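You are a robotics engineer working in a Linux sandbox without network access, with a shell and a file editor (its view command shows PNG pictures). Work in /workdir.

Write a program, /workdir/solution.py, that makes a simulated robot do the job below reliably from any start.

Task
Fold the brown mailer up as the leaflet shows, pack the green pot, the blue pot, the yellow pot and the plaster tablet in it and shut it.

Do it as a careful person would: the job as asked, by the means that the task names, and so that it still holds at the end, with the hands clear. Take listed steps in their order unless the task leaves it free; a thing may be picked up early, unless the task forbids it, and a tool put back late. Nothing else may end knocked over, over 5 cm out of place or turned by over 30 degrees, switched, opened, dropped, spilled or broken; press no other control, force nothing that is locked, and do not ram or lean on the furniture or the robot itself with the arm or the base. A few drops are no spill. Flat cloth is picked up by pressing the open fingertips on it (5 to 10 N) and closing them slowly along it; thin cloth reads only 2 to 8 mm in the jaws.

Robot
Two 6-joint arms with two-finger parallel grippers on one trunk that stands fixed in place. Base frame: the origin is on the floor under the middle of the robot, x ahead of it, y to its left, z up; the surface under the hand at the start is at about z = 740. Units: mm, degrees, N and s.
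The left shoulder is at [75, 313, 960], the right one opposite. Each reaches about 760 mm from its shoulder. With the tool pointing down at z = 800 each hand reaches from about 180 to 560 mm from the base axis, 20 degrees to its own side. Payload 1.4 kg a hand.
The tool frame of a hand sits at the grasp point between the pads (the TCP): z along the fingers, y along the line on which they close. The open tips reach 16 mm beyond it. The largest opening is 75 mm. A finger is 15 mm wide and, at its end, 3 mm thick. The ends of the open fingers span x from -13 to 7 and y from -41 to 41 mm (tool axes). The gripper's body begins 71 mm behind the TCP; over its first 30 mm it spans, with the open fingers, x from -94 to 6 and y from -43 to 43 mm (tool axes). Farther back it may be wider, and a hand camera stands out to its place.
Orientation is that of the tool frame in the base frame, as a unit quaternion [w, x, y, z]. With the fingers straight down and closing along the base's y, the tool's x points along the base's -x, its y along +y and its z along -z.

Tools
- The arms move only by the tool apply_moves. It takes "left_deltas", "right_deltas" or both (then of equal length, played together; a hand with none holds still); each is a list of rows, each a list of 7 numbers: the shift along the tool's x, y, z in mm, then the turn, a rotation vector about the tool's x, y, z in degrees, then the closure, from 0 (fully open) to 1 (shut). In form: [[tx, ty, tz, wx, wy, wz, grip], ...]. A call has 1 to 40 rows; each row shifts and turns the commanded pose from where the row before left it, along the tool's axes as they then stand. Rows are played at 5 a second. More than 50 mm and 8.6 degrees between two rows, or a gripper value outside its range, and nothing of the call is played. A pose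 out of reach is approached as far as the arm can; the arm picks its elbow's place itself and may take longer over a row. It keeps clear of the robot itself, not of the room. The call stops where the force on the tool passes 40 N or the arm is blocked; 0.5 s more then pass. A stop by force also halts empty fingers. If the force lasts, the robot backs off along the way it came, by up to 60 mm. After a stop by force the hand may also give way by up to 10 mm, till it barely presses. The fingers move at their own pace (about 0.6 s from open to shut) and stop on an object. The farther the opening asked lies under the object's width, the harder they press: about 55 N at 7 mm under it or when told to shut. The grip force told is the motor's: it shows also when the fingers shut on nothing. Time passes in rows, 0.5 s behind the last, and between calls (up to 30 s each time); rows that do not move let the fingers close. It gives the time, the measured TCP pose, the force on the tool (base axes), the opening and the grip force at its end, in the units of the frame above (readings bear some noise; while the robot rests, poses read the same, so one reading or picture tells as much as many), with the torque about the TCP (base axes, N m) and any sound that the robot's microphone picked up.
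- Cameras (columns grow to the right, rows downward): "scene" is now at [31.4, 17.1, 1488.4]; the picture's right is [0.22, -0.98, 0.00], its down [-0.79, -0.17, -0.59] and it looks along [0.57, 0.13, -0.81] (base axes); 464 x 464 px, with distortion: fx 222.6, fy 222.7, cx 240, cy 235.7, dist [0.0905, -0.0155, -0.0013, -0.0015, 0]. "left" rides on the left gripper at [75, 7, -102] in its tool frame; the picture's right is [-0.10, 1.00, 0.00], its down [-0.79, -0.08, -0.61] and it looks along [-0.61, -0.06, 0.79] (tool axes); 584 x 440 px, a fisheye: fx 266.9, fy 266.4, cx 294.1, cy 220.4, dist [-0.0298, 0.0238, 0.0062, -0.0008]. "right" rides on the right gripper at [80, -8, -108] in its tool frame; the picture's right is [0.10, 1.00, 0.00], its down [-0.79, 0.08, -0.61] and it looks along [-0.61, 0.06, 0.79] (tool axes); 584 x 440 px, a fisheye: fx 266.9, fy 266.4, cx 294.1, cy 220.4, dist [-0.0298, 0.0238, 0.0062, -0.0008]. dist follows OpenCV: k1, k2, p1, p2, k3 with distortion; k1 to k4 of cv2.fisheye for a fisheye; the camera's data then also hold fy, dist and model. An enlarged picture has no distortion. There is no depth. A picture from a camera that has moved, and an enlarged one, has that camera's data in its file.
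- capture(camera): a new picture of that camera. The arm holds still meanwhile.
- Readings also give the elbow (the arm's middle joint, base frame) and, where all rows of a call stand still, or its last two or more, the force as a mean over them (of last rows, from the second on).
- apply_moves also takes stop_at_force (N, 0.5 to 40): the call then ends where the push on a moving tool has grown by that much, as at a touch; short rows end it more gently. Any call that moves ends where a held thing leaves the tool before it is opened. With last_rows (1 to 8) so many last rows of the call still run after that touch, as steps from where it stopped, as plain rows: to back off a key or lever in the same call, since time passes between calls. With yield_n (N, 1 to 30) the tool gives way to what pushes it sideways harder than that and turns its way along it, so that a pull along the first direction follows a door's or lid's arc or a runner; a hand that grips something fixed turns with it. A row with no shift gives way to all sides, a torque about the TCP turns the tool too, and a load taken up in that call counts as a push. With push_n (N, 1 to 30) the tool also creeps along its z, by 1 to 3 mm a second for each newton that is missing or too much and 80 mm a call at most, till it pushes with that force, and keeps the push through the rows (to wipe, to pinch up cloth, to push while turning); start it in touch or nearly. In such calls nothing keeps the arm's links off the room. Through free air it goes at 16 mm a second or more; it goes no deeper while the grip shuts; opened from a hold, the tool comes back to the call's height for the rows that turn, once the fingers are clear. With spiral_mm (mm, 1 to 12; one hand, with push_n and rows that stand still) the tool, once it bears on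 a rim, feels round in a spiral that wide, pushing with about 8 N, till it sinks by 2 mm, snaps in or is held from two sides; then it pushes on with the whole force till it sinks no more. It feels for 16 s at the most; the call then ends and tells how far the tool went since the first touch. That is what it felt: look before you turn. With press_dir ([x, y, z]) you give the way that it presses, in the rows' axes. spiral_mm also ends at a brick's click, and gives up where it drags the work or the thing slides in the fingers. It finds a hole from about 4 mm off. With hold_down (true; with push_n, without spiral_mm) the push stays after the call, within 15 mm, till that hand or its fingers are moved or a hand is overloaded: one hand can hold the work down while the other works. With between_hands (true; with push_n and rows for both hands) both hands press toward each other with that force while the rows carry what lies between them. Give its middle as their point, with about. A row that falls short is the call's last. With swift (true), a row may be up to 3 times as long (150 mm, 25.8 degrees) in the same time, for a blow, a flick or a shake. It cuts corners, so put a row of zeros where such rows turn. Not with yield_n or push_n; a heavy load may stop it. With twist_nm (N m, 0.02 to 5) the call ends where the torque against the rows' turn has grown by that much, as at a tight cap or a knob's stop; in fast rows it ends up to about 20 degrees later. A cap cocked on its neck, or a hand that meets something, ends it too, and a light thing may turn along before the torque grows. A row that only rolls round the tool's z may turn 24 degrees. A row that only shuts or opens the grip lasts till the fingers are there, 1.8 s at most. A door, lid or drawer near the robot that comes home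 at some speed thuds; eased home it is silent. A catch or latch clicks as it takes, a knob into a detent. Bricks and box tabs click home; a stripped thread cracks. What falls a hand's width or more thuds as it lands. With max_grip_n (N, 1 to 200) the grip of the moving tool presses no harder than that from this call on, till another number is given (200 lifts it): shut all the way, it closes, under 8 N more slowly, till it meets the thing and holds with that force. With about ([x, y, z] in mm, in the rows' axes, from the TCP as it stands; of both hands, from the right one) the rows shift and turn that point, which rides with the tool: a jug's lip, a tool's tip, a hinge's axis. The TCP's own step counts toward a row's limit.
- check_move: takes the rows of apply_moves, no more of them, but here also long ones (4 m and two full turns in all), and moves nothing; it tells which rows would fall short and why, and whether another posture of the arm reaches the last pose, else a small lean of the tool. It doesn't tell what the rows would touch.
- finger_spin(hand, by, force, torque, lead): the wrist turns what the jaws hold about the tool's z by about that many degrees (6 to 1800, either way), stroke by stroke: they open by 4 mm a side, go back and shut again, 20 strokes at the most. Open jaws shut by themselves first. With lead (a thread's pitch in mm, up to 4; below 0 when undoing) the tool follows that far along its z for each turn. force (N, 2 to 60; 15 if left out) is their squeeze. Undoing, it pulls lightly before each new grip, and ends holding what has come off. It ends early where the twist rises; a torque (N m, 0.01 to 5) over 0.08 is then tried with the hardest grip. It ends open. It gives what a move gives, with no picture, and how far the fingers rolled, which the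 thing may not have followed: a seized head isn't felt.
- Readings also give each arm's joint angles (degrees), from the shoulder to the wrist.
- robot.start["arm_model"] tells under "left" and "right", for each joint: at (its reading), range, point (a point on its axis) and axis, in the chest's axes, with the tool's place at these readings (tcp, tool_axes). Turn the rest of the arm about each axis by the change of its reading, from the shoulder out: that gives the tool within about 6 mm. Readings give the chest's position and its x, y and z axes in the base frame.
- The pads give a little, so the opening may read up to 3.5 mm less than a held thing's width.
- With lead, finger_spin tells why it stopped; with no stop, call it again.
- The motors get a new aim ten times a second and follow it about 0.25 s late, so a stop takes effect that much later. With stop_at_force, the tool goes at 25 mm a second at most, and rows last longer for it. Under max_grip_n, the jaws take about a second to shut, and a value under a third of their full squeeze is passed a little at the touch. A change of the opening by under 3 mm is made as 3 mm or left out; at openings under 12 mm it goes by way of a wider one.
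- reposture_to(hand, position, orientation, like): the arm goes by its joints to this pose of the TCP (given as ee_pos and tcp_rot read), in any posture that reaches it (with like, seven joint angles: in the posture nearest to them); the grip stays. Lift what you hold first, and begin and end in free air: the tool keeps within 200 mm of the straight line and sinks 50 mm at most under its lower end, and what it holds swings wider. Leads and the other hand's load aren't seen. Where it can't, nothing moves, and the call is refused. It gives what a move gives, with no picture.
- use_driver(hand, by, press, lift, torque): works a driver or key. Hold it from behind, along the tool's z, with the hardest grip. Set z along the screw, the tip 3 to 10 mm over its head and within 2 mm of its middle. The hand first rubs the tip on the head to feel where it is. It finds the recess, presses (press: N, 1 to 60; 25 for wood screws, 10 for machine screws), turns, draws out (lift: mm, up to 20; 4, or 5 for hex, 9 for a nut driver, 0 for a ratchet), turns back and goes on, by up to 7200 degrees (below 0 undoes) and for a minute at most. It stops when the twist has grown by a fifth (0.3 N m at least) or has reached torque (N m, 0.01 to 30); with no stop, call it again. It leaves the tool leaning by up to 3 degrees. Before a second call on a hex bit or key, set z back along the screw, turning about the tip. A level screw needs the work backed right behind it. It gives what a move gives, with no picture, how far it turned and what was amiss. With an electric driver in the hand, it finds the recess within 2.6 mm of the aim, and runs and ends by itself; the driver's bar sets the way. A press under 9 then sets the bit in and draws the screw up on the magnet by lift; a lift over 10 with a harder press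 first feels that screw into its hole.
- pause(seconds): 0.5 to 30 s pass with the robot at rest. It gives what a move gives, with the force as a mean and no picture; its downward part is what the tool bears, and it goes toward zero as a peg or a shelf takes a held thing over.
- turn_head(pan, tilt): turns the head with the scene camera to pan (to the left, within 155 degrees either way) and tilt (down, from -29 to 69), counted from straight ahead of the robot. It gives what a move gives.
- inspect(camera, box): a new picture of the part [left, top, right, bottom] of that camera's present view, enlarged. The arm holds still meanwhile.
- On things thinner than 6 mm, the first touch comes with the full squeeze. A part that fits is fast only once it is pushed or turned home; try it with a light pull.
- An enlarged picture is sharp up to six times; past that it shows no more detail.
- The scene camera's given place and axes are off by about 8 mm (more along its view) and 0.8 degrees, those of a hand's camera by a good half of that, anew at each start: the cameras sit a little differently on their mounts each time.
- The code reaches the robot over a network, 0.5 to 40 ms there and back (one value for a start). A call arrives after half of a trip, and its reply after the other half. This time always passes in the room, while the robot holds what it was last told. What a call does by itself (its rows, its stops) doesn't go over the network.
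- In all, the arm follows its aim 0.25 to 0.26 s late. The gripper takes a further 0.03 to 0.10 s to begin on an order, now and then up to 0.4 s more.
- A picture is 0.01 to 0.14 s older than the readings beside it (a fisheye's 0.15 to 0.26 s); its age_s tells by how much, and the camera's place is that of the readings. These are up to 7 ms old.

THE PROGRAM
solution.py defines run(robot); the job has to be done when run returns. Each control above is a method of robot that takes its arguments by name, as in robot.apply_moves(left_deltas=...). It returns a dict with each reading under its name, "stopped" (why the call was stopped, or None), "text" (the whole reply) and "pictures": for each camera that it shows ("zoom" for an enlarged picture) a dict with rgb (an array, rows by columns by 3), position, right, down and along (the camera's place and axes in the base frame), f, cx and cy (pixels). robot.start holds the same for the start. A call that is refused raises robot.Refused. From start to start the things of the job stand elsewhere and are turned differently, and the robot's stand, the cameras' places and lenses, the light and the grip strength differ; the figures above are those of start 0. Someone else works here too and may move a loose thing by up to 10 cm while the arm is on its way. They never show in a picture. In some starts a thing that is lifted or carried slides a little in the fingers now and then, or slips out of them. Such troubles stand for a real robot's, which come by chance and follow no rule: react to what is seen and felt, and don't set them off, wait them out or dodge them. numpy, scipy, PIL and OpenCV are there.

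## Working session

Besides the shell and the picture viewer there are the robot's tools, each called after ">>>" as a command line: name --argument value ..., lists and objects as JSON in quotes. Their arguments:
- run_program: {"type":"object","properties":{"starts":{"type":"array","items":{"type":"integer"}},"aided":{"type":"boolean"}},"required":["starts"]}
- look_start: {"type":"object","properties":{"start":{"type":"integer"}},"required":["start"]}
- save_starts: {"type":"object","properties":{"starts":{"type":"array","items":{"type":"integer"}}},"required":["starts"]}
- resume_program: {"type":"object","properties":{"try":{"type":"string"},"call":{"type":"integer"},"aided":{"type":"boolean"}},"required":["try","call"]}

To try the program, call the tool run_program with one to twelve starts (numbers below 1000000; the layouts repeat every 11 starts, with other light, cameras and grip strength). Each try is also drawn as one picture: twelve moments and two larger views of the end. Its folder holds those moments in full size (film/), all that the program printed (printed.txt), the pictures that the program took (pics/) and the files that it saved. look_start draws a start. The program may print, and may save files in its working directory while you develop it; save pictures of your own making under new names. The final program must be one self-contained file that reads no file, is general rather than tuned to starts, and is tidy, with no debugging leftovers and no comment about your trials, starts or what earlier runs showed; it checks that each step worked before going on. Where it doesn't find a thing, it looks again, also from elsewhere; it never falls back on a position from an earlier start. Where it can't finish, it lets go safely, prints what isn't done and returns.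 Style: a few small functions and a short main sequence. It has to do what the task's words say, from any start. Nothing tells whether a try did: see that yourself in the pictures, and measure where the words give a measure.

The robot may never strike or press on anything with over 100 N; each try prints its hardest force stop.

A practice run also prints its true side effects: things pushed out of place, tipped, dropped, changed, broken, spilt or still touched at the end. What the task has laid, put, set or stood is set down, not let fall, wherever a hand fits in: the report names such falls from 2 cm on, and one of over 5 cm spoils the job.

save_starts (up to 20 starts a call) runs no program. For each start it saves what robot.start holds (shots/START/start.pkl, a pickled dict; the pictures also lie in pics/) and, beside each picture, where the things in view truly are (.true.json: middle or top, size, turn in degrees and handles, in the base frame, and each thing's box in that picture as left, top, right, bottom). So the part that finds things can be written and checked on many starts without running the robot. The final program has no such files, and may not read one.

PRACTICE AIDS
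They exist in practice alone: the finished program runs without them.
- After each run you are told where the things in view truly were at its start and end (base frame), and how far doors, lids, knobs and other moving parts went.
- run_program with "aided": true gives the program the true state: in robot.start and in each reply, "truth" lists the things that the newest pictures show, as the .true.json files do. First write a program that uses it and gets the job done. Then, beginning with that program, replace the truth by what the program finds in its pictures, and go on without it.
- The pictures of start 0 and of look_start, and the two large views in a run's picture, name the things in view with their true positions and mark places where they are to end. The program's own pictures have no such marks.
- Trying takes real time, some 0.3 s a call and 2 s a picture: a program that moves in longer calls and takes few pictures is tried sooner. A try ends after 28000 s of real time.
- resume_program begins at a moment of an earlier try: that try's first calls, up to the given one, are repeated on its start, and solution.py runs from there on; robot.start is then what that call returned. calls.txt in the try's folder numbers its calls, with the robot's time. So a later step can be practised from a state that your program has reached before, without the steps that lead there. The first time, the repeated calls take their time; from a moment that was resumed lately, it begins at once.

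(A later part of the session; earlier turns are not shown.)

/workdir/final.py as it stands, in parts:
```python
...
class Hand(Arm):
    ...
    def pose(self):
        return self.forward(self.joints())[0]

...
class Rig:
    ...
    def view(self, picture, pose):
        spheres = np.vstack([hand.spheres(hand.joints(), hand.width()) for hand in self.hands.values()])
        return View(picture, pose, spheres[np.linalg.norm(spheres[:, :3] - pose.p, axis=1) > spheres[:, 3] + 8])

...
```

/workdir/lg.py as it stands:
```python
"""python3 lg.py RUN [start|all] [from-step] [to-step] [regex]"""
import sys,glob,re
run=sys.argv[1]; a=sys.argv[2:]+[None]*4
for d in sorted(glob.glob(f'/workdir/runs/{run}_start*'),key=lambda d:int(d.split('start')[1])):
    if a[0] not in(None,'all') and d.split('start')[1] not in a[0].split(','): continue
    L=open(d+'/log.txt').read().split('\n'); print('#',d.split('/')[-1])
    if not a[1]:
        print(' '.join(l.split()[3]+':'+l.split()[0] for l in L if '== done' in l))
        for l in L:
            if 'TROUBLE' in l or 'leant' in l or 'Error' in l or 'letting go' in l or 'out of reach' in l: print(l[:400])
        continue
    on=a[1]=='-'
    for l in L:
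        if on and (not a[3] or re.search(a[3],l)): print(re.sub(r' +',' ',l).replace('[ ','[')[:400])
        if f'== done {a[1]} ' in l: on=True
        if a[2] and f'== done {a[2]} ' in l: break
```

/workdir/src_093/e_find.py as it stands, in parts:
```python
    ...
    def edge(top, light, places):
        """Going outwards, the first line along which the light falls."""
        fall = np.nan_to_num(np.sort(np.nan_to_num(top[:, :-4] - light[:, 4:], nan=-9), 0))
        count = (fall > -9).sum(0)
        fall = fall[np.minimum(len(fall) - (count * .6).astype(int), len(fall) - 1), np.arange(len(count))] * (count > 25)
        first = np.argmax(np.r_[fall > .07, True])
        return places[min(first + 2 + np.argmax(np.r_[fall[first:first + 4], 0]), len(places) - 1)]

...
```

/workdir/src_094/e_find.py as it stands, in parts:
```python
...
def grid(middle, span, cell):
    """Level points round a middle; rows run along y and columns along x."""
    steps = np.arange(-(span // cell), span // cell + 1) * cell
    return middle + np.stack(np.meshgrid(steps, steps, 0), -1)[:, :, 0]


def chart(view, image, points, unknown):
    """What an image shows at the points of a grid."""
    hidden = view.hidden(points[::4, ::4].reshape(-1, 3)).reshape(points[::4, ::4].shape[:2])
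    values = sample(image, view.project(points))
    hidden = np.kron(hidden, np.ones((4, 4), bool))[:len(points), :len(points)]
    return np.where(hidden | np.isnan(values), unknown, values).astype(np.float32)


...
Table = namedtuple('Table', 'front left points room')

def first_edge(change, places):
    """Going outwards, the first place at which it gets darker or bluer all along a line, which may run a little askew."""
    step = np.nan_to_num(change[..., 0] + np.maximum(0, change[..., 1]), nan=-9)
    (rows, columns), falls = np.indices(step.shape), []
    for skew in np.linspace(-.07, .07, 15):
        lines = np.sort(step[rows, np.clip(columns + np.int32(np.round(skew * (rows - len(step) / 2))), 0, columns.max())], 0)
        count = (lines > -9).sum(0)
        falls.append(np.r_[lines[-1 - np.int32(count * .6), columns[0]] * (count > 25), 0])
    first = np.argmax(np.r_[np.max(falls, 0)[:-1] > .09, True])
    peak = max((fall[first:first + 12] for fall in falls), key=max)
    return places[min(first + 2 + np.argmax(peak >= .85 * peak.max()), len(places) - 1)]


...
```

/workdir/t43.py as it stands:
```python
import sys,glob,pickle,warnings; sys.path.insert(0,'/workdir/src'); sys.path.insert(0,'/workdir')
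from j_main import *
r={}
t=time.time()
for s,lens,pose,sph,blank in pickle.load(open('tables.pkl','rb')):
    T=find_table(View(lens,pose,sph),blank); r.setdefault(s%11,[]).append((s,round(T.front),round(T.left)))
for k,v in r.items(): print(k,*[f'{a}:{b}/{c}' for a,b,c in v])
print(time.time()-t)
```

```bash
cd /workdir && cat src/g_lay.py; python3 t43.py
```

```text
from f_move import *

# ---------------------------------------------------------------- getting ready

SURVEY = [(19, 11, 113, 31, 83, -107), (62, 32, 97, 37, 130, -74), (12, 40, 83, 66, 47, 12), (6, 24, 107, 36, 43, 76), (39, 54, 48, 78, 88, 105)]
SQUARE = -90                      # the mailer's turn when its front faces the robot
FLAT = SQUARE - 15                # while its front edge is lifted
ASKEW = SQUARE + 58               # and while its back wall is creased
NOOKS = np.array([[(-150, -54, 0), (-.7, -.7, 0)], [(150, 54, 0), (.7, .7, 0)],      # in the blank's outline: place, way out
                  [(93, 194, 0), (.8, .6, 0)], [(1, -92, 0), (0, -1.3, 0)]])
NOOK_PAIRS = [NOOKS[[*pair]] * (s, 1, 1) for pair in ((0, 1), (0, 2), (3, 2)) for s in (1, -1)]


def sight_blank(rig, camera, view, blank):
    """A sighting of the flat blank by a camera whose errors are not yet known, if it is a good one."""
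    best = []
    for start in (blank, find_mailer(view, blank, blank.pose.p, 120, yaw_of(blank.pose) + np.arange(-30, 31, 5))):
        model, info = fit([view], start, np.r_[20, 20, 20, 4, 4, 4, [.01] * len(HINGES)], (32, 26, 20, 14, 9, 6, 4, 3, 3))
        best.append((*support([view], model), model, info))
    found, due, model, info = max(best, key=lambda b: b[0])
    at = view.pose if camera == 'scene' else rig.hands[camera].seen_from
    return [sighting(camera, at, view, model, info)] if found > max(60, .7 * due) else []


def find_blank(rig):
    view = rig.from_head()
    rig.mailer = find_mailer(view, Mailer(Pose()), vec(470, 30, 0), 260, range(0, 360, 5))
    return sight_blank(rig, 'scene', rig.from_head(grid(rig.mailer.pose(MIDDLE), 260, 260).reshape(-1, 3)), rig.mailer)


def survey(rig):
    """Looks at the flat blank from many sides, to learn where cameras and fingers truly are."""
    rig.note(rig.robot.turn_head(pan=0, tilt=60))
    for hand in rig.hands.values():
        hand.home()
    sightings = find_blank(rig)
    require(sightings, 'the flat mailer is not to be seen')
    for h, hand in rig.hands.items():
        seen = []
        for q in SURVEY:
            hand.go(*hand.swing(vec(q), OPEN), step=48)
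            view = rig.from_hand(hand)
            seen += sight_blank(rig, h, view, rig.mailer)
            fingers, info = fit([view], Fingers(view.pose @ hand.mount.inv(), OPEN), vec(15, 15, 15, 1.5, 1.5, 1.5), (12, 9, 6, 4, 3, 2, 1.5, 1.5))
            if support([view], fingers, 1)[0] > 42:
                sightings.append(sighting(h, hand.seen_from, view, fingers, info))
        hand.home()
        require(len(seen) > 2, 'the hand\'s camera does not show the mailer')
        sightings += seen
    before = rig.mailer.pose
    sightings += find_blank(rig)
    require(np.linalg.norm(rig.mailer.pose.p - before.p) < 12, 'the mailer was moved')
    place, rig.head, _ = calibrate(rig.hands, before, sightings)
    rig.mailer = Mailer(place)
    for hand in rig.hands.values():
        hand.goal = hand.joints()
    rig.table = find_table(rig.from_head(), rig.mailer)


def search(rig, names):
    """Where things are: as the head sees them, with the hands out of the way, or else as a hand sees them from above."""
    found = {}

    def scan(view, middle):
        for name in names:
            seen = find_thing(view, name, middle, 250)
            found[name] = max(found.get(name, seen), seen, key=lambda s: s[0])
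        return min(score for score, _ in found.values()) > .56

    for hand in rig.hands.values():
        if not (rig.holder and rig.holder.hand is hand):
            hand.home()
    middles = [vec(rig.table.front + 190, y, TABLE) for y in (rig.table.left - 210, rig.table.left - 580)]
    good = [scan(rig.from_head(grid(middle, 230, 230).reshape(-1, 3)), middle) for middle in middles][-1]
    for hand in rig.hands.values():
        for y in (-330, -120):
            if not good and not rig.holder:
                hand.travel(hand.upright(vec(400, y * SIGN[hand.h], TABLE + 260), 10, OPEN))
                good = scan(rig.from_hand(hand), vec(480, y * SIGN[hand.h], 0))
                hand.home()
    for name, (score, _) in found.items():
        require(score > .45, f'the {name} is not to be seen')
    return {name: pose for name, (_, pose) in found.items()}


Grasp = namedtuple('Grasp', 'hand lean twist')
Load = namedtuple('Load', 'hand held way')      # a thing in a hand, and the (place, bearing of the jaws) it has come by


def grasp_aim(grasp, name, thing, height):
    """The aim that has the pads at the middle of a thing; without a twist, the tablet is taken by its ends."""
    aim = grasp.hand.upright(thing.p, grasp.lean, OPEN)
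    Q = turn(0, 0, wrap(grasp.twist + (name == TABLET) * (yaw_of(thing) - bearing(aim.pose.Q[:, 1])), 180)) @ aim.pose.Q
    return aim._replace(pose=Pose(thing.p + (height + THINGS[name].grip) * Z - Q @ (-3, 0, 4), Q))


def choose_grasp(rig, name, thing):
    hand = min(rig.hands.values(), key=lambda hand: np.linalg.norm(thing.p - hand.points[0]))
    for lean, twist in product((19, 25, 12, 31, 37, 43, 49, 55), (0, 90) if name == TABLET else (0, 45, -45, 80, -80)):
        if all(hand.reaches(grasp_aim(Grasp(hand, lean, twist), name, thing, z)) for z in (0, 60, 120)):
            return Grasp(hand, lean, twist)
    raise Trouble(f'the {name} is out of reach')


def easy(grasp):
    return grasp.lean < 28


def pick(rig, name, thing):
    """Takes a thing up; gives the hand and the thing's pose in it."""
    grasp, height = choose_grasp(rig, name, thing), 120
    hand = grasp.hand
    hand.travel(grasp_aim(grasp, name, thing, height))
    for _ in range(6):
        before, (score, thing) = thing, find_thing(rig.from_hand(hand), name, thing.p, 130)
        require(score > .45, f'the {name} is not where it was')
        stayed = np.linalg.norm(thing.p - before.p) < (9 if height < 120 else 25)
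        if stayed and height < 120:
            break
        height, grasp = 45 if stayed else 120, grasp if stayed else choose_grasp(rig, name, thing)
        require(grasp.hand is hand, f'the {name} was moved')
        hand.go(grasp_aim(grasp, name, thing, height), step=35)
    hand.go(*(grasp_aim(grasp, name, thing, z) for z in (40, 18, 0)), step=12)
    hand.go(hand.aim._replace(width=0), max_grip_n=30)
    if abs(hand.width() - (32 if grasp.twist == 90 else THINGS[name].width)) > 10:
        hand.let_go(OPEN, 0, 110 * Z)
        raise Trouble(f'the {name} is not in the hand')
    held = hand.pose().inv() @ thing
    held.p[1] -= (held.p + held.Q[:, 2] * 18)[1]
    rig.load = Load(hand, held, [(thing.p, bearing(hand.aim.pose.Q[:, 1]))])
    return hand, held


def carrying(hand, held, p, yaw):
    """The aim that has a held thing upright with its foot at p and the jaws' line at a bearing."""
    Q = turn(0, 0, yaw - bearing(held.Q[1])) @ held.Q.T
    return Aim(Pose(p - Q @ held.p, Q), 0, vec(1, 0, 16), NONE)


def carry(hand, held, place, yaw, height=40):
    """Lifts a held thing and brings it over a place, turning the jaws' line to a bearing."""
    foot, start = (hand.aim.pose @ held).p * (1, 1, 0) + place * Z, bearing(hand.aim.pose.Q[:, 1])
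    hand.go(*(carrying(hand, held, foot + (place - foot) * t + height * Z, start + wrap(yaw - start) * t) for t in np.linspace(0, 1, 5)), step=30)
    require(hand.width() > 20, 'a thing slipped out')


def set_down(rig, hand, held, place, yaw):
    hand.go(*(carrying(hand, held, place + z * Z, yaw) for z in (40, 12, 5, -1)), step=7)
    rig.load = None
    hand.let_go(hand.width() + 22, 0, 90 * Z)


def park(rig, name, thing, place):
    hand, held = pick(rig, name, thing)
    yaw = bearing(hand.upright(place, 0, 0).pose.Q[:, 1])
    carry(hand, held, place, yaw)
    set_down(rig, hand, held, place, yaw)


def work_places(rig):
    """Where the flat blank is to lie, where the tray is folded, and where it is packed and shut."""
    front, y = rig.table.front, np.clip(rig.table.left - 370, -45, 25)
    far = max(0, front - 282)
    return [on_table(400 + far, max(y, 0) + 15 + far / 5, FLAT), *(on_table(max(x, front + gap), y, SQUARE) for x, gap in ((400, 52), (408, 55)))]


def between(a, b, t):
    """The blank part of the way from one place to another, turning about its middle."""
    yaw = yaw_of(a) + wrap(yaw_of(b) - yaw_of(a)) * t
    return on_table(*(a(MIDDLE) * (1 - t) + b(MIDDLE) * t - turn(0, 0, yaw) @ MIDDLE)[:2], yaw)


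def through(*stops):
    return [stops[0]] + [between(a, b, t) for a, b in zip(stops, stops[1:]) for t in np.linspace(0, 1, 7)[1:]]


def route(rig):
    """The places that the flat blank is slid through. A big turn is made near the table's front, with no panel quite over its edge."""
    here, goal = rig.mailer.pose, work_places(rig)[0]
    spin, stops = wrap(FLAT - yaw_of(here)), [here]
    for yaw in np.linspace(FLAT - spin, FLAT, int(abs(spin) / 30) + 1)[:-1] if abs(spin) > 45 else ():
        near = min(max(P @ turn(0, 0, yaw + d)[0] for P in outline - MIDDLE) for outline in OUTLINES for d in (-15, 0, 15))
        stops.append(on_table(*((max(395, rig.table.front + 15 - near), goal.p[1], 0) - turn(0, 0, yaw) @ MIDDLE)[:2], yaw))
    return through(*stops, goal)


def room_needed(rig):
    """For the points of the table: how far each is from where the mailer and the hands will sweep."""
    flat, work, _ = work_places(rig)
    shapes = [place(s) for place in route(rig) + through(flat, on_table(*work.p[:2], ASKEW), work) for s in OUTLINES]
    shapes += [work([(-u, -70, 0), (u, -70, 0), (u, v, 0), (-u, v, 0)]) for u, v in ((255, 45), (170, 260))]
    clear = np.ones(rig.table.room.shape, np.uint8)
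    for shape in shapes:
        cv2.fillPoly(clear, [np.int32((shape - rig.table.points[0, 0])[:, :2] / 2.5)], 0)
    return cv2.distanceTransform(clear, cv2.DIST_L2, 5) * 2.5


def set_aside(rig, name, things, apart):
    """Moves a thing to the nearest place that is free, in easy reach and apart from the work."""
    points, table = rig.table.points, rig.table
    reach = np.min([np.linalg.norm((points - hand.points[0])[..., :2], axis=2) for hand in rig.hands.values()], 0)
    gaps = {n: np.linalg.norm(points - thing.p, axis=2) for n, thing in things.items()}
    others = np.min([gaps[n] for n in things if n != name] + [0 * reach + 99], 0)
    room = np.where(gaps[name] < 60, np.minimum(table.left - points[..., 1], points[..., 0] - table.front), table.room)
    lack = sum(np.maximum(0, a) for a in (48 - apart, 35 - room, 78 - others, reach - 470, 335 - points[..., 0]))
    cost = 30 * lack + .3 * gaps[name] - np.minimum(apart, 75) - np.minimum(room, 70) + 9e3 * (points[..., 1] * things[name].p[1] < 0)
    park(rig, name, things[name], points.reshape(-1, 3)[cost.argmin()])


def clear_table(rig):
    """Sets the things that are in the way, or hard to take, to the side."""
    for _ in range(9):
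        things = search(rig, THINGS)
        rig.table = find_table(rig.from_head(), rig.mailer)
        apart = room_needed(rig)
        awkward = [name for name, thing in things.items() if not easy(choose_grasp(rig, name, thing))
                   or apart.flat[np.linalg.norm(rig.table.points - thing.p, axis=2).argmin()] < 32]
        if not awkward:
            return
        set_aside(rig, min(awkward, key=lambda name: things[name].p[0]), things, apart)
    raise Trouble('there is no room on the table')


def slide(rig, way):
    """Slides the flat blank along a way, as far as the arms can, between two fingertips set into opposite nooks of its outline."""
    def over(hand, p):
        return hand.upright(p, hand.lean_to_reach(p) + 4, 0)

    def followed(pair):
        """How far a pair of nooks can be followed, and whether the front one's push turns the blank the right way."""
        helps = np.clip(round(wrap(yaw_of(way[-1]) - yaw_of(way[0])) / 6), -1, 1) * np.sign(min(pair, key=lambda nook: nook[0, 1])[0, 0])
        for i, place in enumerate(way):
            P = place(pair[:, 0])
            skew = abs(wrap(bearing(P[0] - P[1]) - 90))
            if (skew > 60 + 5 * rig.tries or P[:, 0].min() < rig.table.front + 25 - 5 * rig.tries
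                    or P[:, 1].max() > rig.table.left - 25 or not all(hand.reaches(over(hand, p)) for hand, p in zip(hands, P))):
                return i, helps
        return len(way), helps, -skew

    def aims(*stops):
        return {hand: [over(hand, place(nook + gap * out + z * Z)) for place, gap, z in stops] for hand, (nook, out) in zip(hands, pair)}

    def lag(hand):
        return np.linalg.norm(hand.lag()[:2])

    def skimming(hand, aim):
        """Just in touch with the table. A tip tends to rise as it nears its shoulder; one that lags has dug in and is eased up."""
        inward = np.subtract(*(np.linalg.norm(pose.p - hand.points[0]) for pose in (hand.pose(), aim.pose)))
        return [shifted(aim, (hand.tip()[2] - 3 - np.clip(inward / 4, 0, 6) + np.clip(.5 * lag(hand) - 7, 0, 12)) * Z)]

    def follows(place):
        rig.mailer = Mailer(place, rig.mailer.angles)
        rig.look()
        return max(map(lag, hands)) < 45 and (np.abs(rig.mailer.pose.minus(place)) < (40, 40, 9, 9, 9, 16)).all()

    def drag():
        """How far the two tips are behind, apart from what they squeeze the blank by."""
        lags = np.array([hand.lag() * (1, 1, 0) for hand in hands])
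        line = unit(hands[0].pose().p - hands[1].pose().p)
        return np.clip(lags - np.outer((1, -1), line) * ((lags[0] - lags[1]) @ line) / 2, -18, 18)

    hands = list(rig.hands.values())
    pair = max((pair[::k] for pair in NOOK_PAIRS for k in (1, -1)), key=followed)
    first, *way = way[:max(1, followed(pair)[0])]
    require(way, 'the mailer lies out of reach')
    starts = aims((first, 16, 55))
    if any(np.linalg.norm(hand.pose().p - aim.pose.p) > 80 for hand, (aim,) in starts.items()):
        for hand in hands:
            hand.home()
    for hand, (aim,) in starts.items():
        hand.travel(aim)
    rig.move(aims(*[(first, 16, z) for z in (35, 22, 14, 9, 5, 1, -3)]), 25)
    for place in [first, *way[(len(way) - 1) % 2::2]]:
        rig.move({hand: skimming(hand, aim) for hand, (aim,) in aims((place, -5, 0)).items()}, 12)
        if not follows(place):
            break
    else:
        rig.move({hand: skimming(hand, shifted(aim, behind)) for (hand, (aim,)), behind in zip(aims((place, -5, 0)).items(), drag())}, 12)
    rig.move({hand: [shifted(hand.aim, z * Z - hand.lag()) for z in (5, 14, 55)] for hand in hands}, 25)


def lay_square(rig):
    """Brings the flat blank in front of the robot, with its lid at the far side."""
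    for play in range(14, 26):
        rig.look()
        way = route(rig)
        off = way[0].minus(way[-1])
        if max(-play, rig.table.front + 122 - play - way[-1].p[0]) < off[0] < play and -play < off[1] < play + 16 and abs(off[5]) < .43 * play:
            return
        slide(rig, way)
    raise Trouble('the mailer does not slide')
0 0:268/410 11:268/418 22:270/412 33:268/415 44:268/410 55:265/405 66:268/408 77:268/415 1100:265/418
1 1:320/458 12:320/458 23:320/460 34:320/458 45:320/458 56:320/458 67:320/458 78:322/455 1101:318/542 1112:322/368
2 2:270/398 13:270/395 24:270/398 35:270/400 57:270/395 68:270/395 79:272/400 1102:272/395
3 3:318/408 14:318/412 25:318/408 36:315/408 47:318/410 58:318/410 69:318/408 80:315/410 1103:320/405 1114:322/408
4 4:370/455 15:370/455 26:372/450 37:372/452 59:370/455 70:370/452 81:185/442 1104:370/448 1115:375/445 1126:368/542
5 5:328/332 16:330/330 27:330/330 38:330/332 60:330/330 71:328/330 82:328/340 1105:192/322 1116:322/342 1127:330/335
6 6:222/355 17:225/358 28:222/358 39:222/362 61:225/360 72:222/362 83:225/355 1106:218/355
7 7:310/325 18:310/315 29:310/320 40:310/315 51:310/320 62:312/322 73:310/318 84:308/318 1107:312/318 1118:312/305
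8 8:218/420 19:222/425 30:220/425 41:220/418 63:220/425 74:220/420 85:218/420 1108:220/412 1119:225/412
9 9:218/478 20:215/482 31:218/480 42:215/475 53:218/480 64:218/478 75:218/478 86:205/475 1109:180/475 1120:215/460
10 10:268/315 21:268/308 32:268/315 43:268/312 65:268/305 76:268/312 87:270/318 1110:265/310
8.206292152404785
```

```bash
cd /workdir && python3 - <<'EOF'
import re
s=open('src/e_find.py').read()
i=s.index('def first_edge')
new='''def first_edge(inner, outer, places):
    """Going outwards along the rows, the first place at which the colour clearly changes all along a line, which may run a little askew."""
    change, strengths = inner[:, :-3] - outer[:, 3:], []
    rows, columns = np.indices((len(change) // 6 * 6, change.shape[1]))
    for skew in np.linspace(-.07, .07, 15):
        lines = change[rows, np.clip(columns + np.int32(np.round(skew * (rows - len(rows) / 2))), 0, columns.max())]
        steps = np.minimum(np.abs(lines.reshape(-1, 6, *lines.shape[1:]).mean(1)).sum(2), .2)
        strengths.append(np.nansum(steps, 0) / (np.isfinite(steps).sum(0) + 4))
    strength = np.max(strengths, 0)
    first = np.argmax(strength > .72 * strength.max())
    return places[first + 1 + np.argmax(strength[first:first + 12])]


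def find_table(view, blank):
    """The table's front and left edge, and for points on it the distance to the nearest thing or edge."""
    points = grid(vec(450, 0, TABLE), 550, 2.5)
    panels = blank.pose([outline.mean(0) for outline in OUTLINES])
    xs, ys, x, y = points[0, :, 0], points[:, 0, 1], panels[:, 0].min() + 40, panels[:, 1].max() - 40
    light, a, b = (chart(view, m, points, np.nan) for m in (view.light, *np.moveaxis(view.tint, -1, 0).copy()))
    card, plain = np.zeros(light.shape, np.uint8), np.hypot(a, b) < .11
    for outline in OUTLINES:
        cv2.fillPoly(card, [np.int32((blank.pose(outline) - points[0, 0])[:, :2] / 2.5)], 1)
    colour = np.where(cv2.dilate(card, np.ones((9, 9)))[..., None], np.nan, np.dstack([light, a + b]))
    top = np.where((plain & (light > -.45))[..., None], colour, np.nan)
    across, nearer = (ys > -250) & (ys < 350), np.flatnonzero((xs < x) & (xs > 200))[::-1]
    front = first_edge(top[across][:, nearer], colour[across][:, nearer], xs[nearer])
    along, farther = (xs > front + 15) & (xs < front + 350), ys > y
    left = first_edge(*(m[farther][:, along].swapaxes(0, 1) for m in (top, colour)), ys[farther]) - 5
    free = cv2.blur(np.float32(plain & (light > -.8)), (3, 3)) > .5
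    free &= (xs > front) & (xs < front + 350) & (ys < left)[:, None]
    return Table(front, left, points, cv2.distanceTransform(np.uint8(free), cv2.DIST_L2, 5) * 2.5)
'''
open('src/e_find.py','w').write(s[:i]+new)
EOF
python3 t43.py
```

```text
0 0:268/398 11:268/400 22:268/398 33:270/400 44:268/400 55:268/398 66:268/398 77:268/400 1100:262/402
1 1:320/448 12:320/448 23:320/448 34:320/445 45:320/445 56:320/448 67:312/448 78:325/442 1101:318/368 1112:322/362
2 2:272/388 13:270/388 24:270/388 35:272/388 57:270/385 68:270/388 79:272/385 1102:272/385
3 3:315/395 14:318/402 25:318/398 36:315/398 47:320/402 58:315/398 69:318/398 80:315/402 1103:318/395 1114:320/398
4 4:370/442 15:372/442 26:370/440 37:370/442 59:368/442 70:370/440 81:365/438 1104:368/440 1115:375/438 1126:368/332
5 5:330/325 16:330/325 27:330/325 38:330/322 60:332/322 71:330/325 82:328/325 1105:332/318 1116:328/328 1127:328/320
6 6:222/348 17:222/348 28:225/348 39:222/350 61:225/348 72:222/348 83:222/352 1106:218/350
7 7:312/305 18:310/305 29:308/305 40:308/305 51:310/308 62:312/305 73:310/305 84:302/305 1107:312/305 1118:310/300
8 8:220/412 19:212/412 30:220/412 41:220/412 63:220/410 74:220/410 85:218/412 1108:222/410 1119:225/405
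9 9:218/465 20:218/462 31:215/465 42:215/462 53:215/465 64:215/465 75:218/462 86:208/468 1109:208/465 1120:215/455
10 10:270/300 21:265/302 32:268/300 43:268/302 65:268/302 76:268/300 87:270/302 1110:265/308
9.168211936950684
```

```bash
cd /workdir && python3 - <<'EOF'
s=open('src/e_find.py').read()
s=s.replace('''    first = np.argmax(strength > .72 * strength.max())
    return places[first + 1 + np.argmax(strength[first:first + 12])]
''','''    clear = np.flatnonzero(strength > .72 * strength.max())
    return places[clear[clear < clear[0] + 12] + 2].mean()
''').replace("ys[farther]) - 5","ys[farther])")
open('src/e_find.py','w').write(s)
EOF
python3 t43.py
```

```text
0 0:262/409 11:262/411 22:265/410 33:262/411 44:264/411 55:261/410 66:264/409 77:262/411 1100:261/414
1 1:316/458 12:318/459 23:315/459 34:318/458 45:316/458 56:319/459 67:312/460 78:322/455 1101:312/346 1112:320/371
2 2:266/400 13:265/398 24:268/400 35:268/399 57:266/395 68:266/399 79:269/398 1102:269/396
3 3:311/406 14:312/411 25:314/409 36:312/408 47:311/409 58:314/406 69:312/409 80:311/410 1103:315/406 1114:315/409
4 4:368/455 15:360/455 26:366/452 37:361/455 59:359/455 70:361/454 81:364/449 1104:364/452 1115:369/448 1126:361/335
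5 5:331/338 16:334/335 27:335/338 38:336/334 60:331/332 71:334/335 82:325/336 1105:322/331 1116:324/341 1127:326/331
6 6:218/359 17:218/359 28:219/360 39:219/360 61:218/359 72:220/360 83:220/364 1106:212/360
7 7:308/318 18:306/316 29:305/318 40:304/318 51:305/319 62:304/316 73:305/316 84:296/316 1107:314/318 1118:306/309
8 8:212/425 19:212/422 30:212/422 41:214/422 63:212/421 74:212/421 85:211/422 1108:219/416 1119:219/422
9 9:211/475 20:211/472 31:210/479 42:210/476 53:211/479 64:210/475 75:211/474 86:206/476 1109:208/474 1120:210/468
10 10:264/312 21:264/311 32:265/312 43:265/312 65:265/311 76:261/312 87:266/312 1110:262/319
9.873567581176758
```

```bash
cd /workdir && python3 - <<'EOF'
s=open('src/e_find.py').read()
s=s.replace('''    clear = np.flatnonzero(strength > .72 * strength.max())
    return places[clear[clear < clear[0] + 12] + 2].mean()
''','''    first = np.argmax(strength > .72 * strength.max())
    return places[first + 1 + np.argmax(strength[first:first + 12])]
''').replace("ys[farther])\n","ys[farther]) + 5\n")
open('src/e_find.py','w').write(s)
EOF
python3 t43.py
```

```text
0 0:268/408 11:268/410 22:268/408 33:270/410 44:268/410 55:268/408 66:268/408 77:268/410 1100:262/412
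1 1:320/458 12:320/458 23:320/458 34:320/455 45:320/455 56:320/458 67:312/458 78:325/452 1101:318/378 1112:322/372
2 2:272/398 13:270/398 24:270/398 35:272/398 57:270/395 68:270/398 79:272/395 1102:272/395
3 3:315/405 14:318/412 25:318/408 36:315/408 47:320/412 58:315/408 69:318/408 80:315/412 1103:318/405 1114:320/408
4 4:370/452 15:372/452 26:370/450 37:370/452 59:368/452 70:370/450 81:365/448 1104:368/450 1115:375/448 1126:368/342
5 5:330/335 16:330/335 27:330/335 38:330/332 60:332/332 71:330/335 82:328/335 1105:332/328 1116:328/338 1127:328/330
6 6:222/358 17:222/358 28:225/358 39:222/360 61:225/358 72:222/358 83:222/362 1106:218/360
7 7:312/315 18:310/315 29:308/315 40:308/315 51:310/318 62:312/315 73:310/315 84:302/315 1107:312/315 1118:310/310
8 8:220/422 19:212/422 30:220/422 41:220/422 63:220/420 74:220/420 85:218/422 1108:222/420 1119:225/415
9 9:218/475 20:218/472 31:215/475 42:215/472 53:215/475 64:215/475 75:218/472 86:208/478 1109:208/475 1120:215/465
10 10:270/310 21:265/312 32:268/310 43:268/312 65:268/312 76:268/310 87:270/312 1110:265/318
9.671692371368408
```

```bash
cd /workdir && cat hook.py main_dev.py; cat t46.py; cat slg.sh; ls runs | tail -30
```

```text
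"""Development wrapper: logs truth beside estimates, saves states and the data of each look."""
import sys,pickle,glob,os,io,re; sys.path.insert(0,'/workdir/src')
import j_main as J, f_move as F, g_lay as G
from j_main import *
np.set_printoptions(precision=1,suppress=True,linewidth=220)
TN={n:'brown mailer '+{'front':'front wall','back':'back wall','flap':'tuck flap'}.get(n,n.replace('outer','outer wall').replace('inner','inner wall').replace('top','wall top').replace('wing','lid wing')) for n in HINGES}
short=lambda n:n.replace('left ','L').replace('right ','R').replace('front ear','fe').replace('back ear','be').replace('outer','out').replace('inner','in').replace('front','F').replace('back','B')
class Spy:
    def __init__(s,robot,n=0): s.r=robot; s.n=n; s.start=robot.start; s.Refused=robot.Refused; s.truth={}; s.t=robot.start['clock']
    def __getattr__(s,name):
        def f(**k):
            r=getattr(s.r,name)(**k); s.n+=name!='check_move'; s.t=r.get('clock',s.t)
            if name in('capture','inspect'): s.truth.update({t['name']:t for t in r.get('truth',[])})
            for k in r:
                if 'leant' in k or 'out of reach' in k or k=='heard': log('  !',k,str(r[k])[:110])
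            return r
        return f
LOG=[]; SPY=None; SAVE=True
def log(*a):
    s=io.StringIO(); print(f'{SPY.n}@{SPY.t:.0f}',*a,file=s); LOG.append(s.getvalue())
    with open('log.txt','a') as f: f.write(s.getvalue())
def truth_of(T):
    t=T.get('brown mailer'); return (on_table(*t['centre'][:2],t['yaw']) if t else None),{n:T[TN[n]]['now'] for n in HINGES if TN[n] in T and 'now' in T[TN[n]]}
look0,settle0=Rig.look,F.settle; VIEWS=[]
def settle1(views,m,doubt):
    r=settle0(views,m,doubt); VIEWS.append(([(v.lens,v.pose,v.spheres) for v in views],m,doubt,r)); return r
F.settle=settle1
def look1(rig,hand=None,expect=None,doubt=None):
    SPY.truth={}; VIEWS.clear()
    try: return look0(rig,hand,expect,doubt)
    finally:
        if VIEWS:
            m,q=max((v[3] for v in VIEWS),key=lambda r:r[1]); tp,ta=truth_of(SPY.truth)
            if SAVE: pickle.dump((VIEWS[0],tp,ta,getattr(rig,'gauge',None)),open(f'look{SPY.n:04d}.pkl','wb'))
            e=(getattr(rig,'gauge',Pose())@m.pose).minus(tp)[[0,1,5]] if tp else ''
            log('look',sys._getframe(1).f_code.co_name,hand.h[0] if hand else '-',f'q{q:.2f}'+'*'*(len(VIEWS)>1),np.round([*m.pose.p[:2],yaw_of(m.pose)]).astype(int),'err',e,' '.join(f'{short(n)}{a:.0f}'+(f'/{ta[n]:.0f}' if n in ta and abs(ta[n]-a)>3 else '' if n in ta else '?') for n,a in m.angles.items() if abs(a)>4 or abs(ta.get(n,0))>4))
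Rig.look=look1
SEEN={}
def changes(rig):
    ta=truth_of({t['name']:t for t in rig.reply.get('truth',[])})[1]; out=[]
    for n,a in ta.items():
        if abs(a-SEEN.get(n,0))>1.9: out.append(f'{short(n)}{a:.0f}'); SEEN[n]=a
    return ' '.join(out)
move0=Rig.move
def move1(rig,ways,*a,**o):
    f=sys._getframe(1)
    while f.f_code.co_name in('go','travel','move1','let_go','home','insist','move','fuzzed','<lambda>'): f=f.f_back
    try: move0(rig,ways,*a,**o)
    finally:
        for hand in ways:
            M=rig.mailer.pose; want=hand.mirror*M.inv()(hand.aim.pose(hand.aim.tip)); T={t['name']:t for t in rig.reply.get('truth',[])}
            log('  .',f.f_code.co_name,f.f_lineno,hand.h[0],np.round(want).astype(int),'off',np.round(hand.tip()-want).astype(int),f'w{hand.width():.1f}','F',round(np.linalg.norm(rig.reply[hand.h+'_ft_force'])),changes(rig),*(['idle',np.round(rig.hands[OTHER[hand.h]].tip()).astype(int)] if f.f_code.co_name in('roll_side',) else []))
Rig.move=move1
cal0=G.calibrate
def cal1(arms,blank,S):
    r=cal0(arms,blank,S); rig=arms[L].rig; tp=truth_of(SPY.truth)[0]
    if tp: rig.gauge=tp@r[0].inv()
    log('cal',len(S),round(r[2].cost),r[0].minus(tp)[[0,1,5]] if tp else '',r[1].p,*[(a.error,(a.told_mount.inv()@a.mount).p) for a in arms.values()]); return r
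G.calibrate=cal1
def checkpoint(rig,name):
    rig.wait(.5); r,rig.robot=rig.robot,None; rep=rig.reply; rig.reply={k:v for k,v in rep.items() if k!='pictures'}
    if SAVE: pickle.dump((rig,SPY.n,name),open(f'state_{name}.pkl','wb'))
    rig.robot=r; log('== done',name,time.strftime('%X'))
def begin(robot,resume=None):
    global SPY
    if robot.start['clock']>0 and resume:
        for f in sorted(glob.glob('/workdir/runs/*/state_*.pkl'))[::-1]:
            rig,n,name=pickle.load(open(f,'rb'))
            if abs(rig.reply['clock']-robot.start['clock'])<.25 and np.allclose(rig.reply['left_ee_pos'],robot.start['left_ee_pos'],atol=1.5):
                SPY=rig.robot=Spy(robot,n); log('resumed',f); return rig,name
        raise SystemExit('no state')
    SPY=Spy(robot); return Rig(SPY),None

import i_shut as I
shut0=I.lid_is_shut
def shut1(rig):
    r=shut0(rig); log('SHUT?',r); return r
I.lid_is_shut=shut1
import sys; sys.path.insert(0,'/workdir')
import hook,traceback,random
from hook import *
FUZZ=0
KEYS='survey clear walls earsR side earsL rollR rollL green blue yellow tablet wing shut'.split()
MOVES=dict(walls=23,earsR=8,side=6,earsL=14,rollR=17,rollL=13,straight=11,green=10,blue=10,yellow=10,tablet=10,wing=10,shut=32)
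def shots(rig):
    try: rig.from_head(grid(rig.mailer.pose.p,220,220).reshape(-1,3))
    except Exception: pass
LEFT=[0]; move2=Rig.move
def fuzzed(rig,ways,*a,**o):
    move2(rig,ways,*a,**o); LEFT[0]-=1
    if LEFT[0]==0:
        for h in ways: h.slacken()
        raise Trouble('INJECTED')
Rig.move=fuzzed
def run(robot):
    rig,done=begin(robot,True); fails=[]
    J.print=lambda *a:log('PRINT',str(a)[:200])
    rnd=random.Random(os.getcwd()+str(robot.start['left_ee_pos'])+str(robot.start['pictures']['scene']['position']) if not done else 0)
    for name,(what,step,hinges) in list(zip(KEYS,STEPS))[KEYS.index(done)+1 if done else 0:]:
        LEFT[0]=0
        if FUZZ and name in MOVES and (name=='shut' or rnd.random()<FUZZ): LEFT[0]=rnd.randint(12 if name=='shut' else 2,MOVES[name])
        def f(rig):
            if fails.count(name)>=3: raise SystemExit
            try: step(rig)
            except Trouble as e: LEFT[0]=0; fails.append(name); log('TROUBLE',name,str(e)[:90]); shots(rig); raise
        try:
            if not attempt(rig,what,f,hinges): break
        except SystemExit: break
        except Exception: log(traceback.format_exc()); print(traceback.format_exc()[-400:]); break
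        LEFT[0]=0; checkpoint(rig,name)
    else: print('all done')
    print('last',name,'fails',*fails)
import sys,glob,os,cv2,numpy as np
ims=[]
def tail(s):
    d=f'runs/094_start{s}/pics'; fs=sorted(os.listdir(d)); fs=[f for f in fs if f.endswith('png')]
    # pattern: left,zoom,right,zoom,right,zoom at the first lowering
    lefts=[i for i,f in enumerate(fs) if 'left' in f and i+5<len(fs) and [g[4:-4] for g in fs[i:i+6]]==['left','zoom','right','zoom','right','zoom'] and int(f[:3])>370 and 4<int(fs[i+2][:3])-int(f[:3])<8 and 4<int(fs[i+4][:3])-int(fs[i+2][:3])<9]
    i=lefts[0]; return [f'{d}/{fs[i+k]}' for k in (0,1,3,5)]
rows=[]
for s in sys.argv[1:]:
    r=[]
    for k,f in enumerate(tail(s)):
        im=cv2.imread(f)
        im=cv2.resize(im[0:130,200:400],(400,260),interpolation=cv2.INTER_CUBIC) if k==0 else cv2.resize(im[90:350,50:300],(385,400),interpolation=cv2.INTER_CUBIC)
        c=np.zeros((400,400,3),np.uint8); c[:im.shape[0],:im.shape[1]]=np.uint8(255*(im/255.)**.7); cv2.putText(c,f'{s} {f[-13:-4]}',(3,14),0,.5,(0,255,255),1); r.append(c)
    rows.append(np.hstack(r))
cv2.imwrite('m.png',np.vstack(rows))
python3 lg.py "$@" | sed -E 's/ [LR](fe|be|out|top|in)[0-9]+(\?|\/[0-9]+)?//g; s/ F[0-9]+(\?|\/[0-9]+)? / /; s/^[0-9]+@[0-9]+ //; s/^\. //' | cut -c1-120
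091_start62
091_start63
091_start64
091_start65
092_start56
093_start66
093_start67
093_start68
093_start69
093_start70
093_start71
093_start72
093_start73
093_start74
093_start75
093_start76
094_start77
094_start78
094_start79
094_start80
094_start81
094_start82
094_start83
094_start84
094_start85
094_start86
094_start87
095_start78
095_start79
095_start81
```

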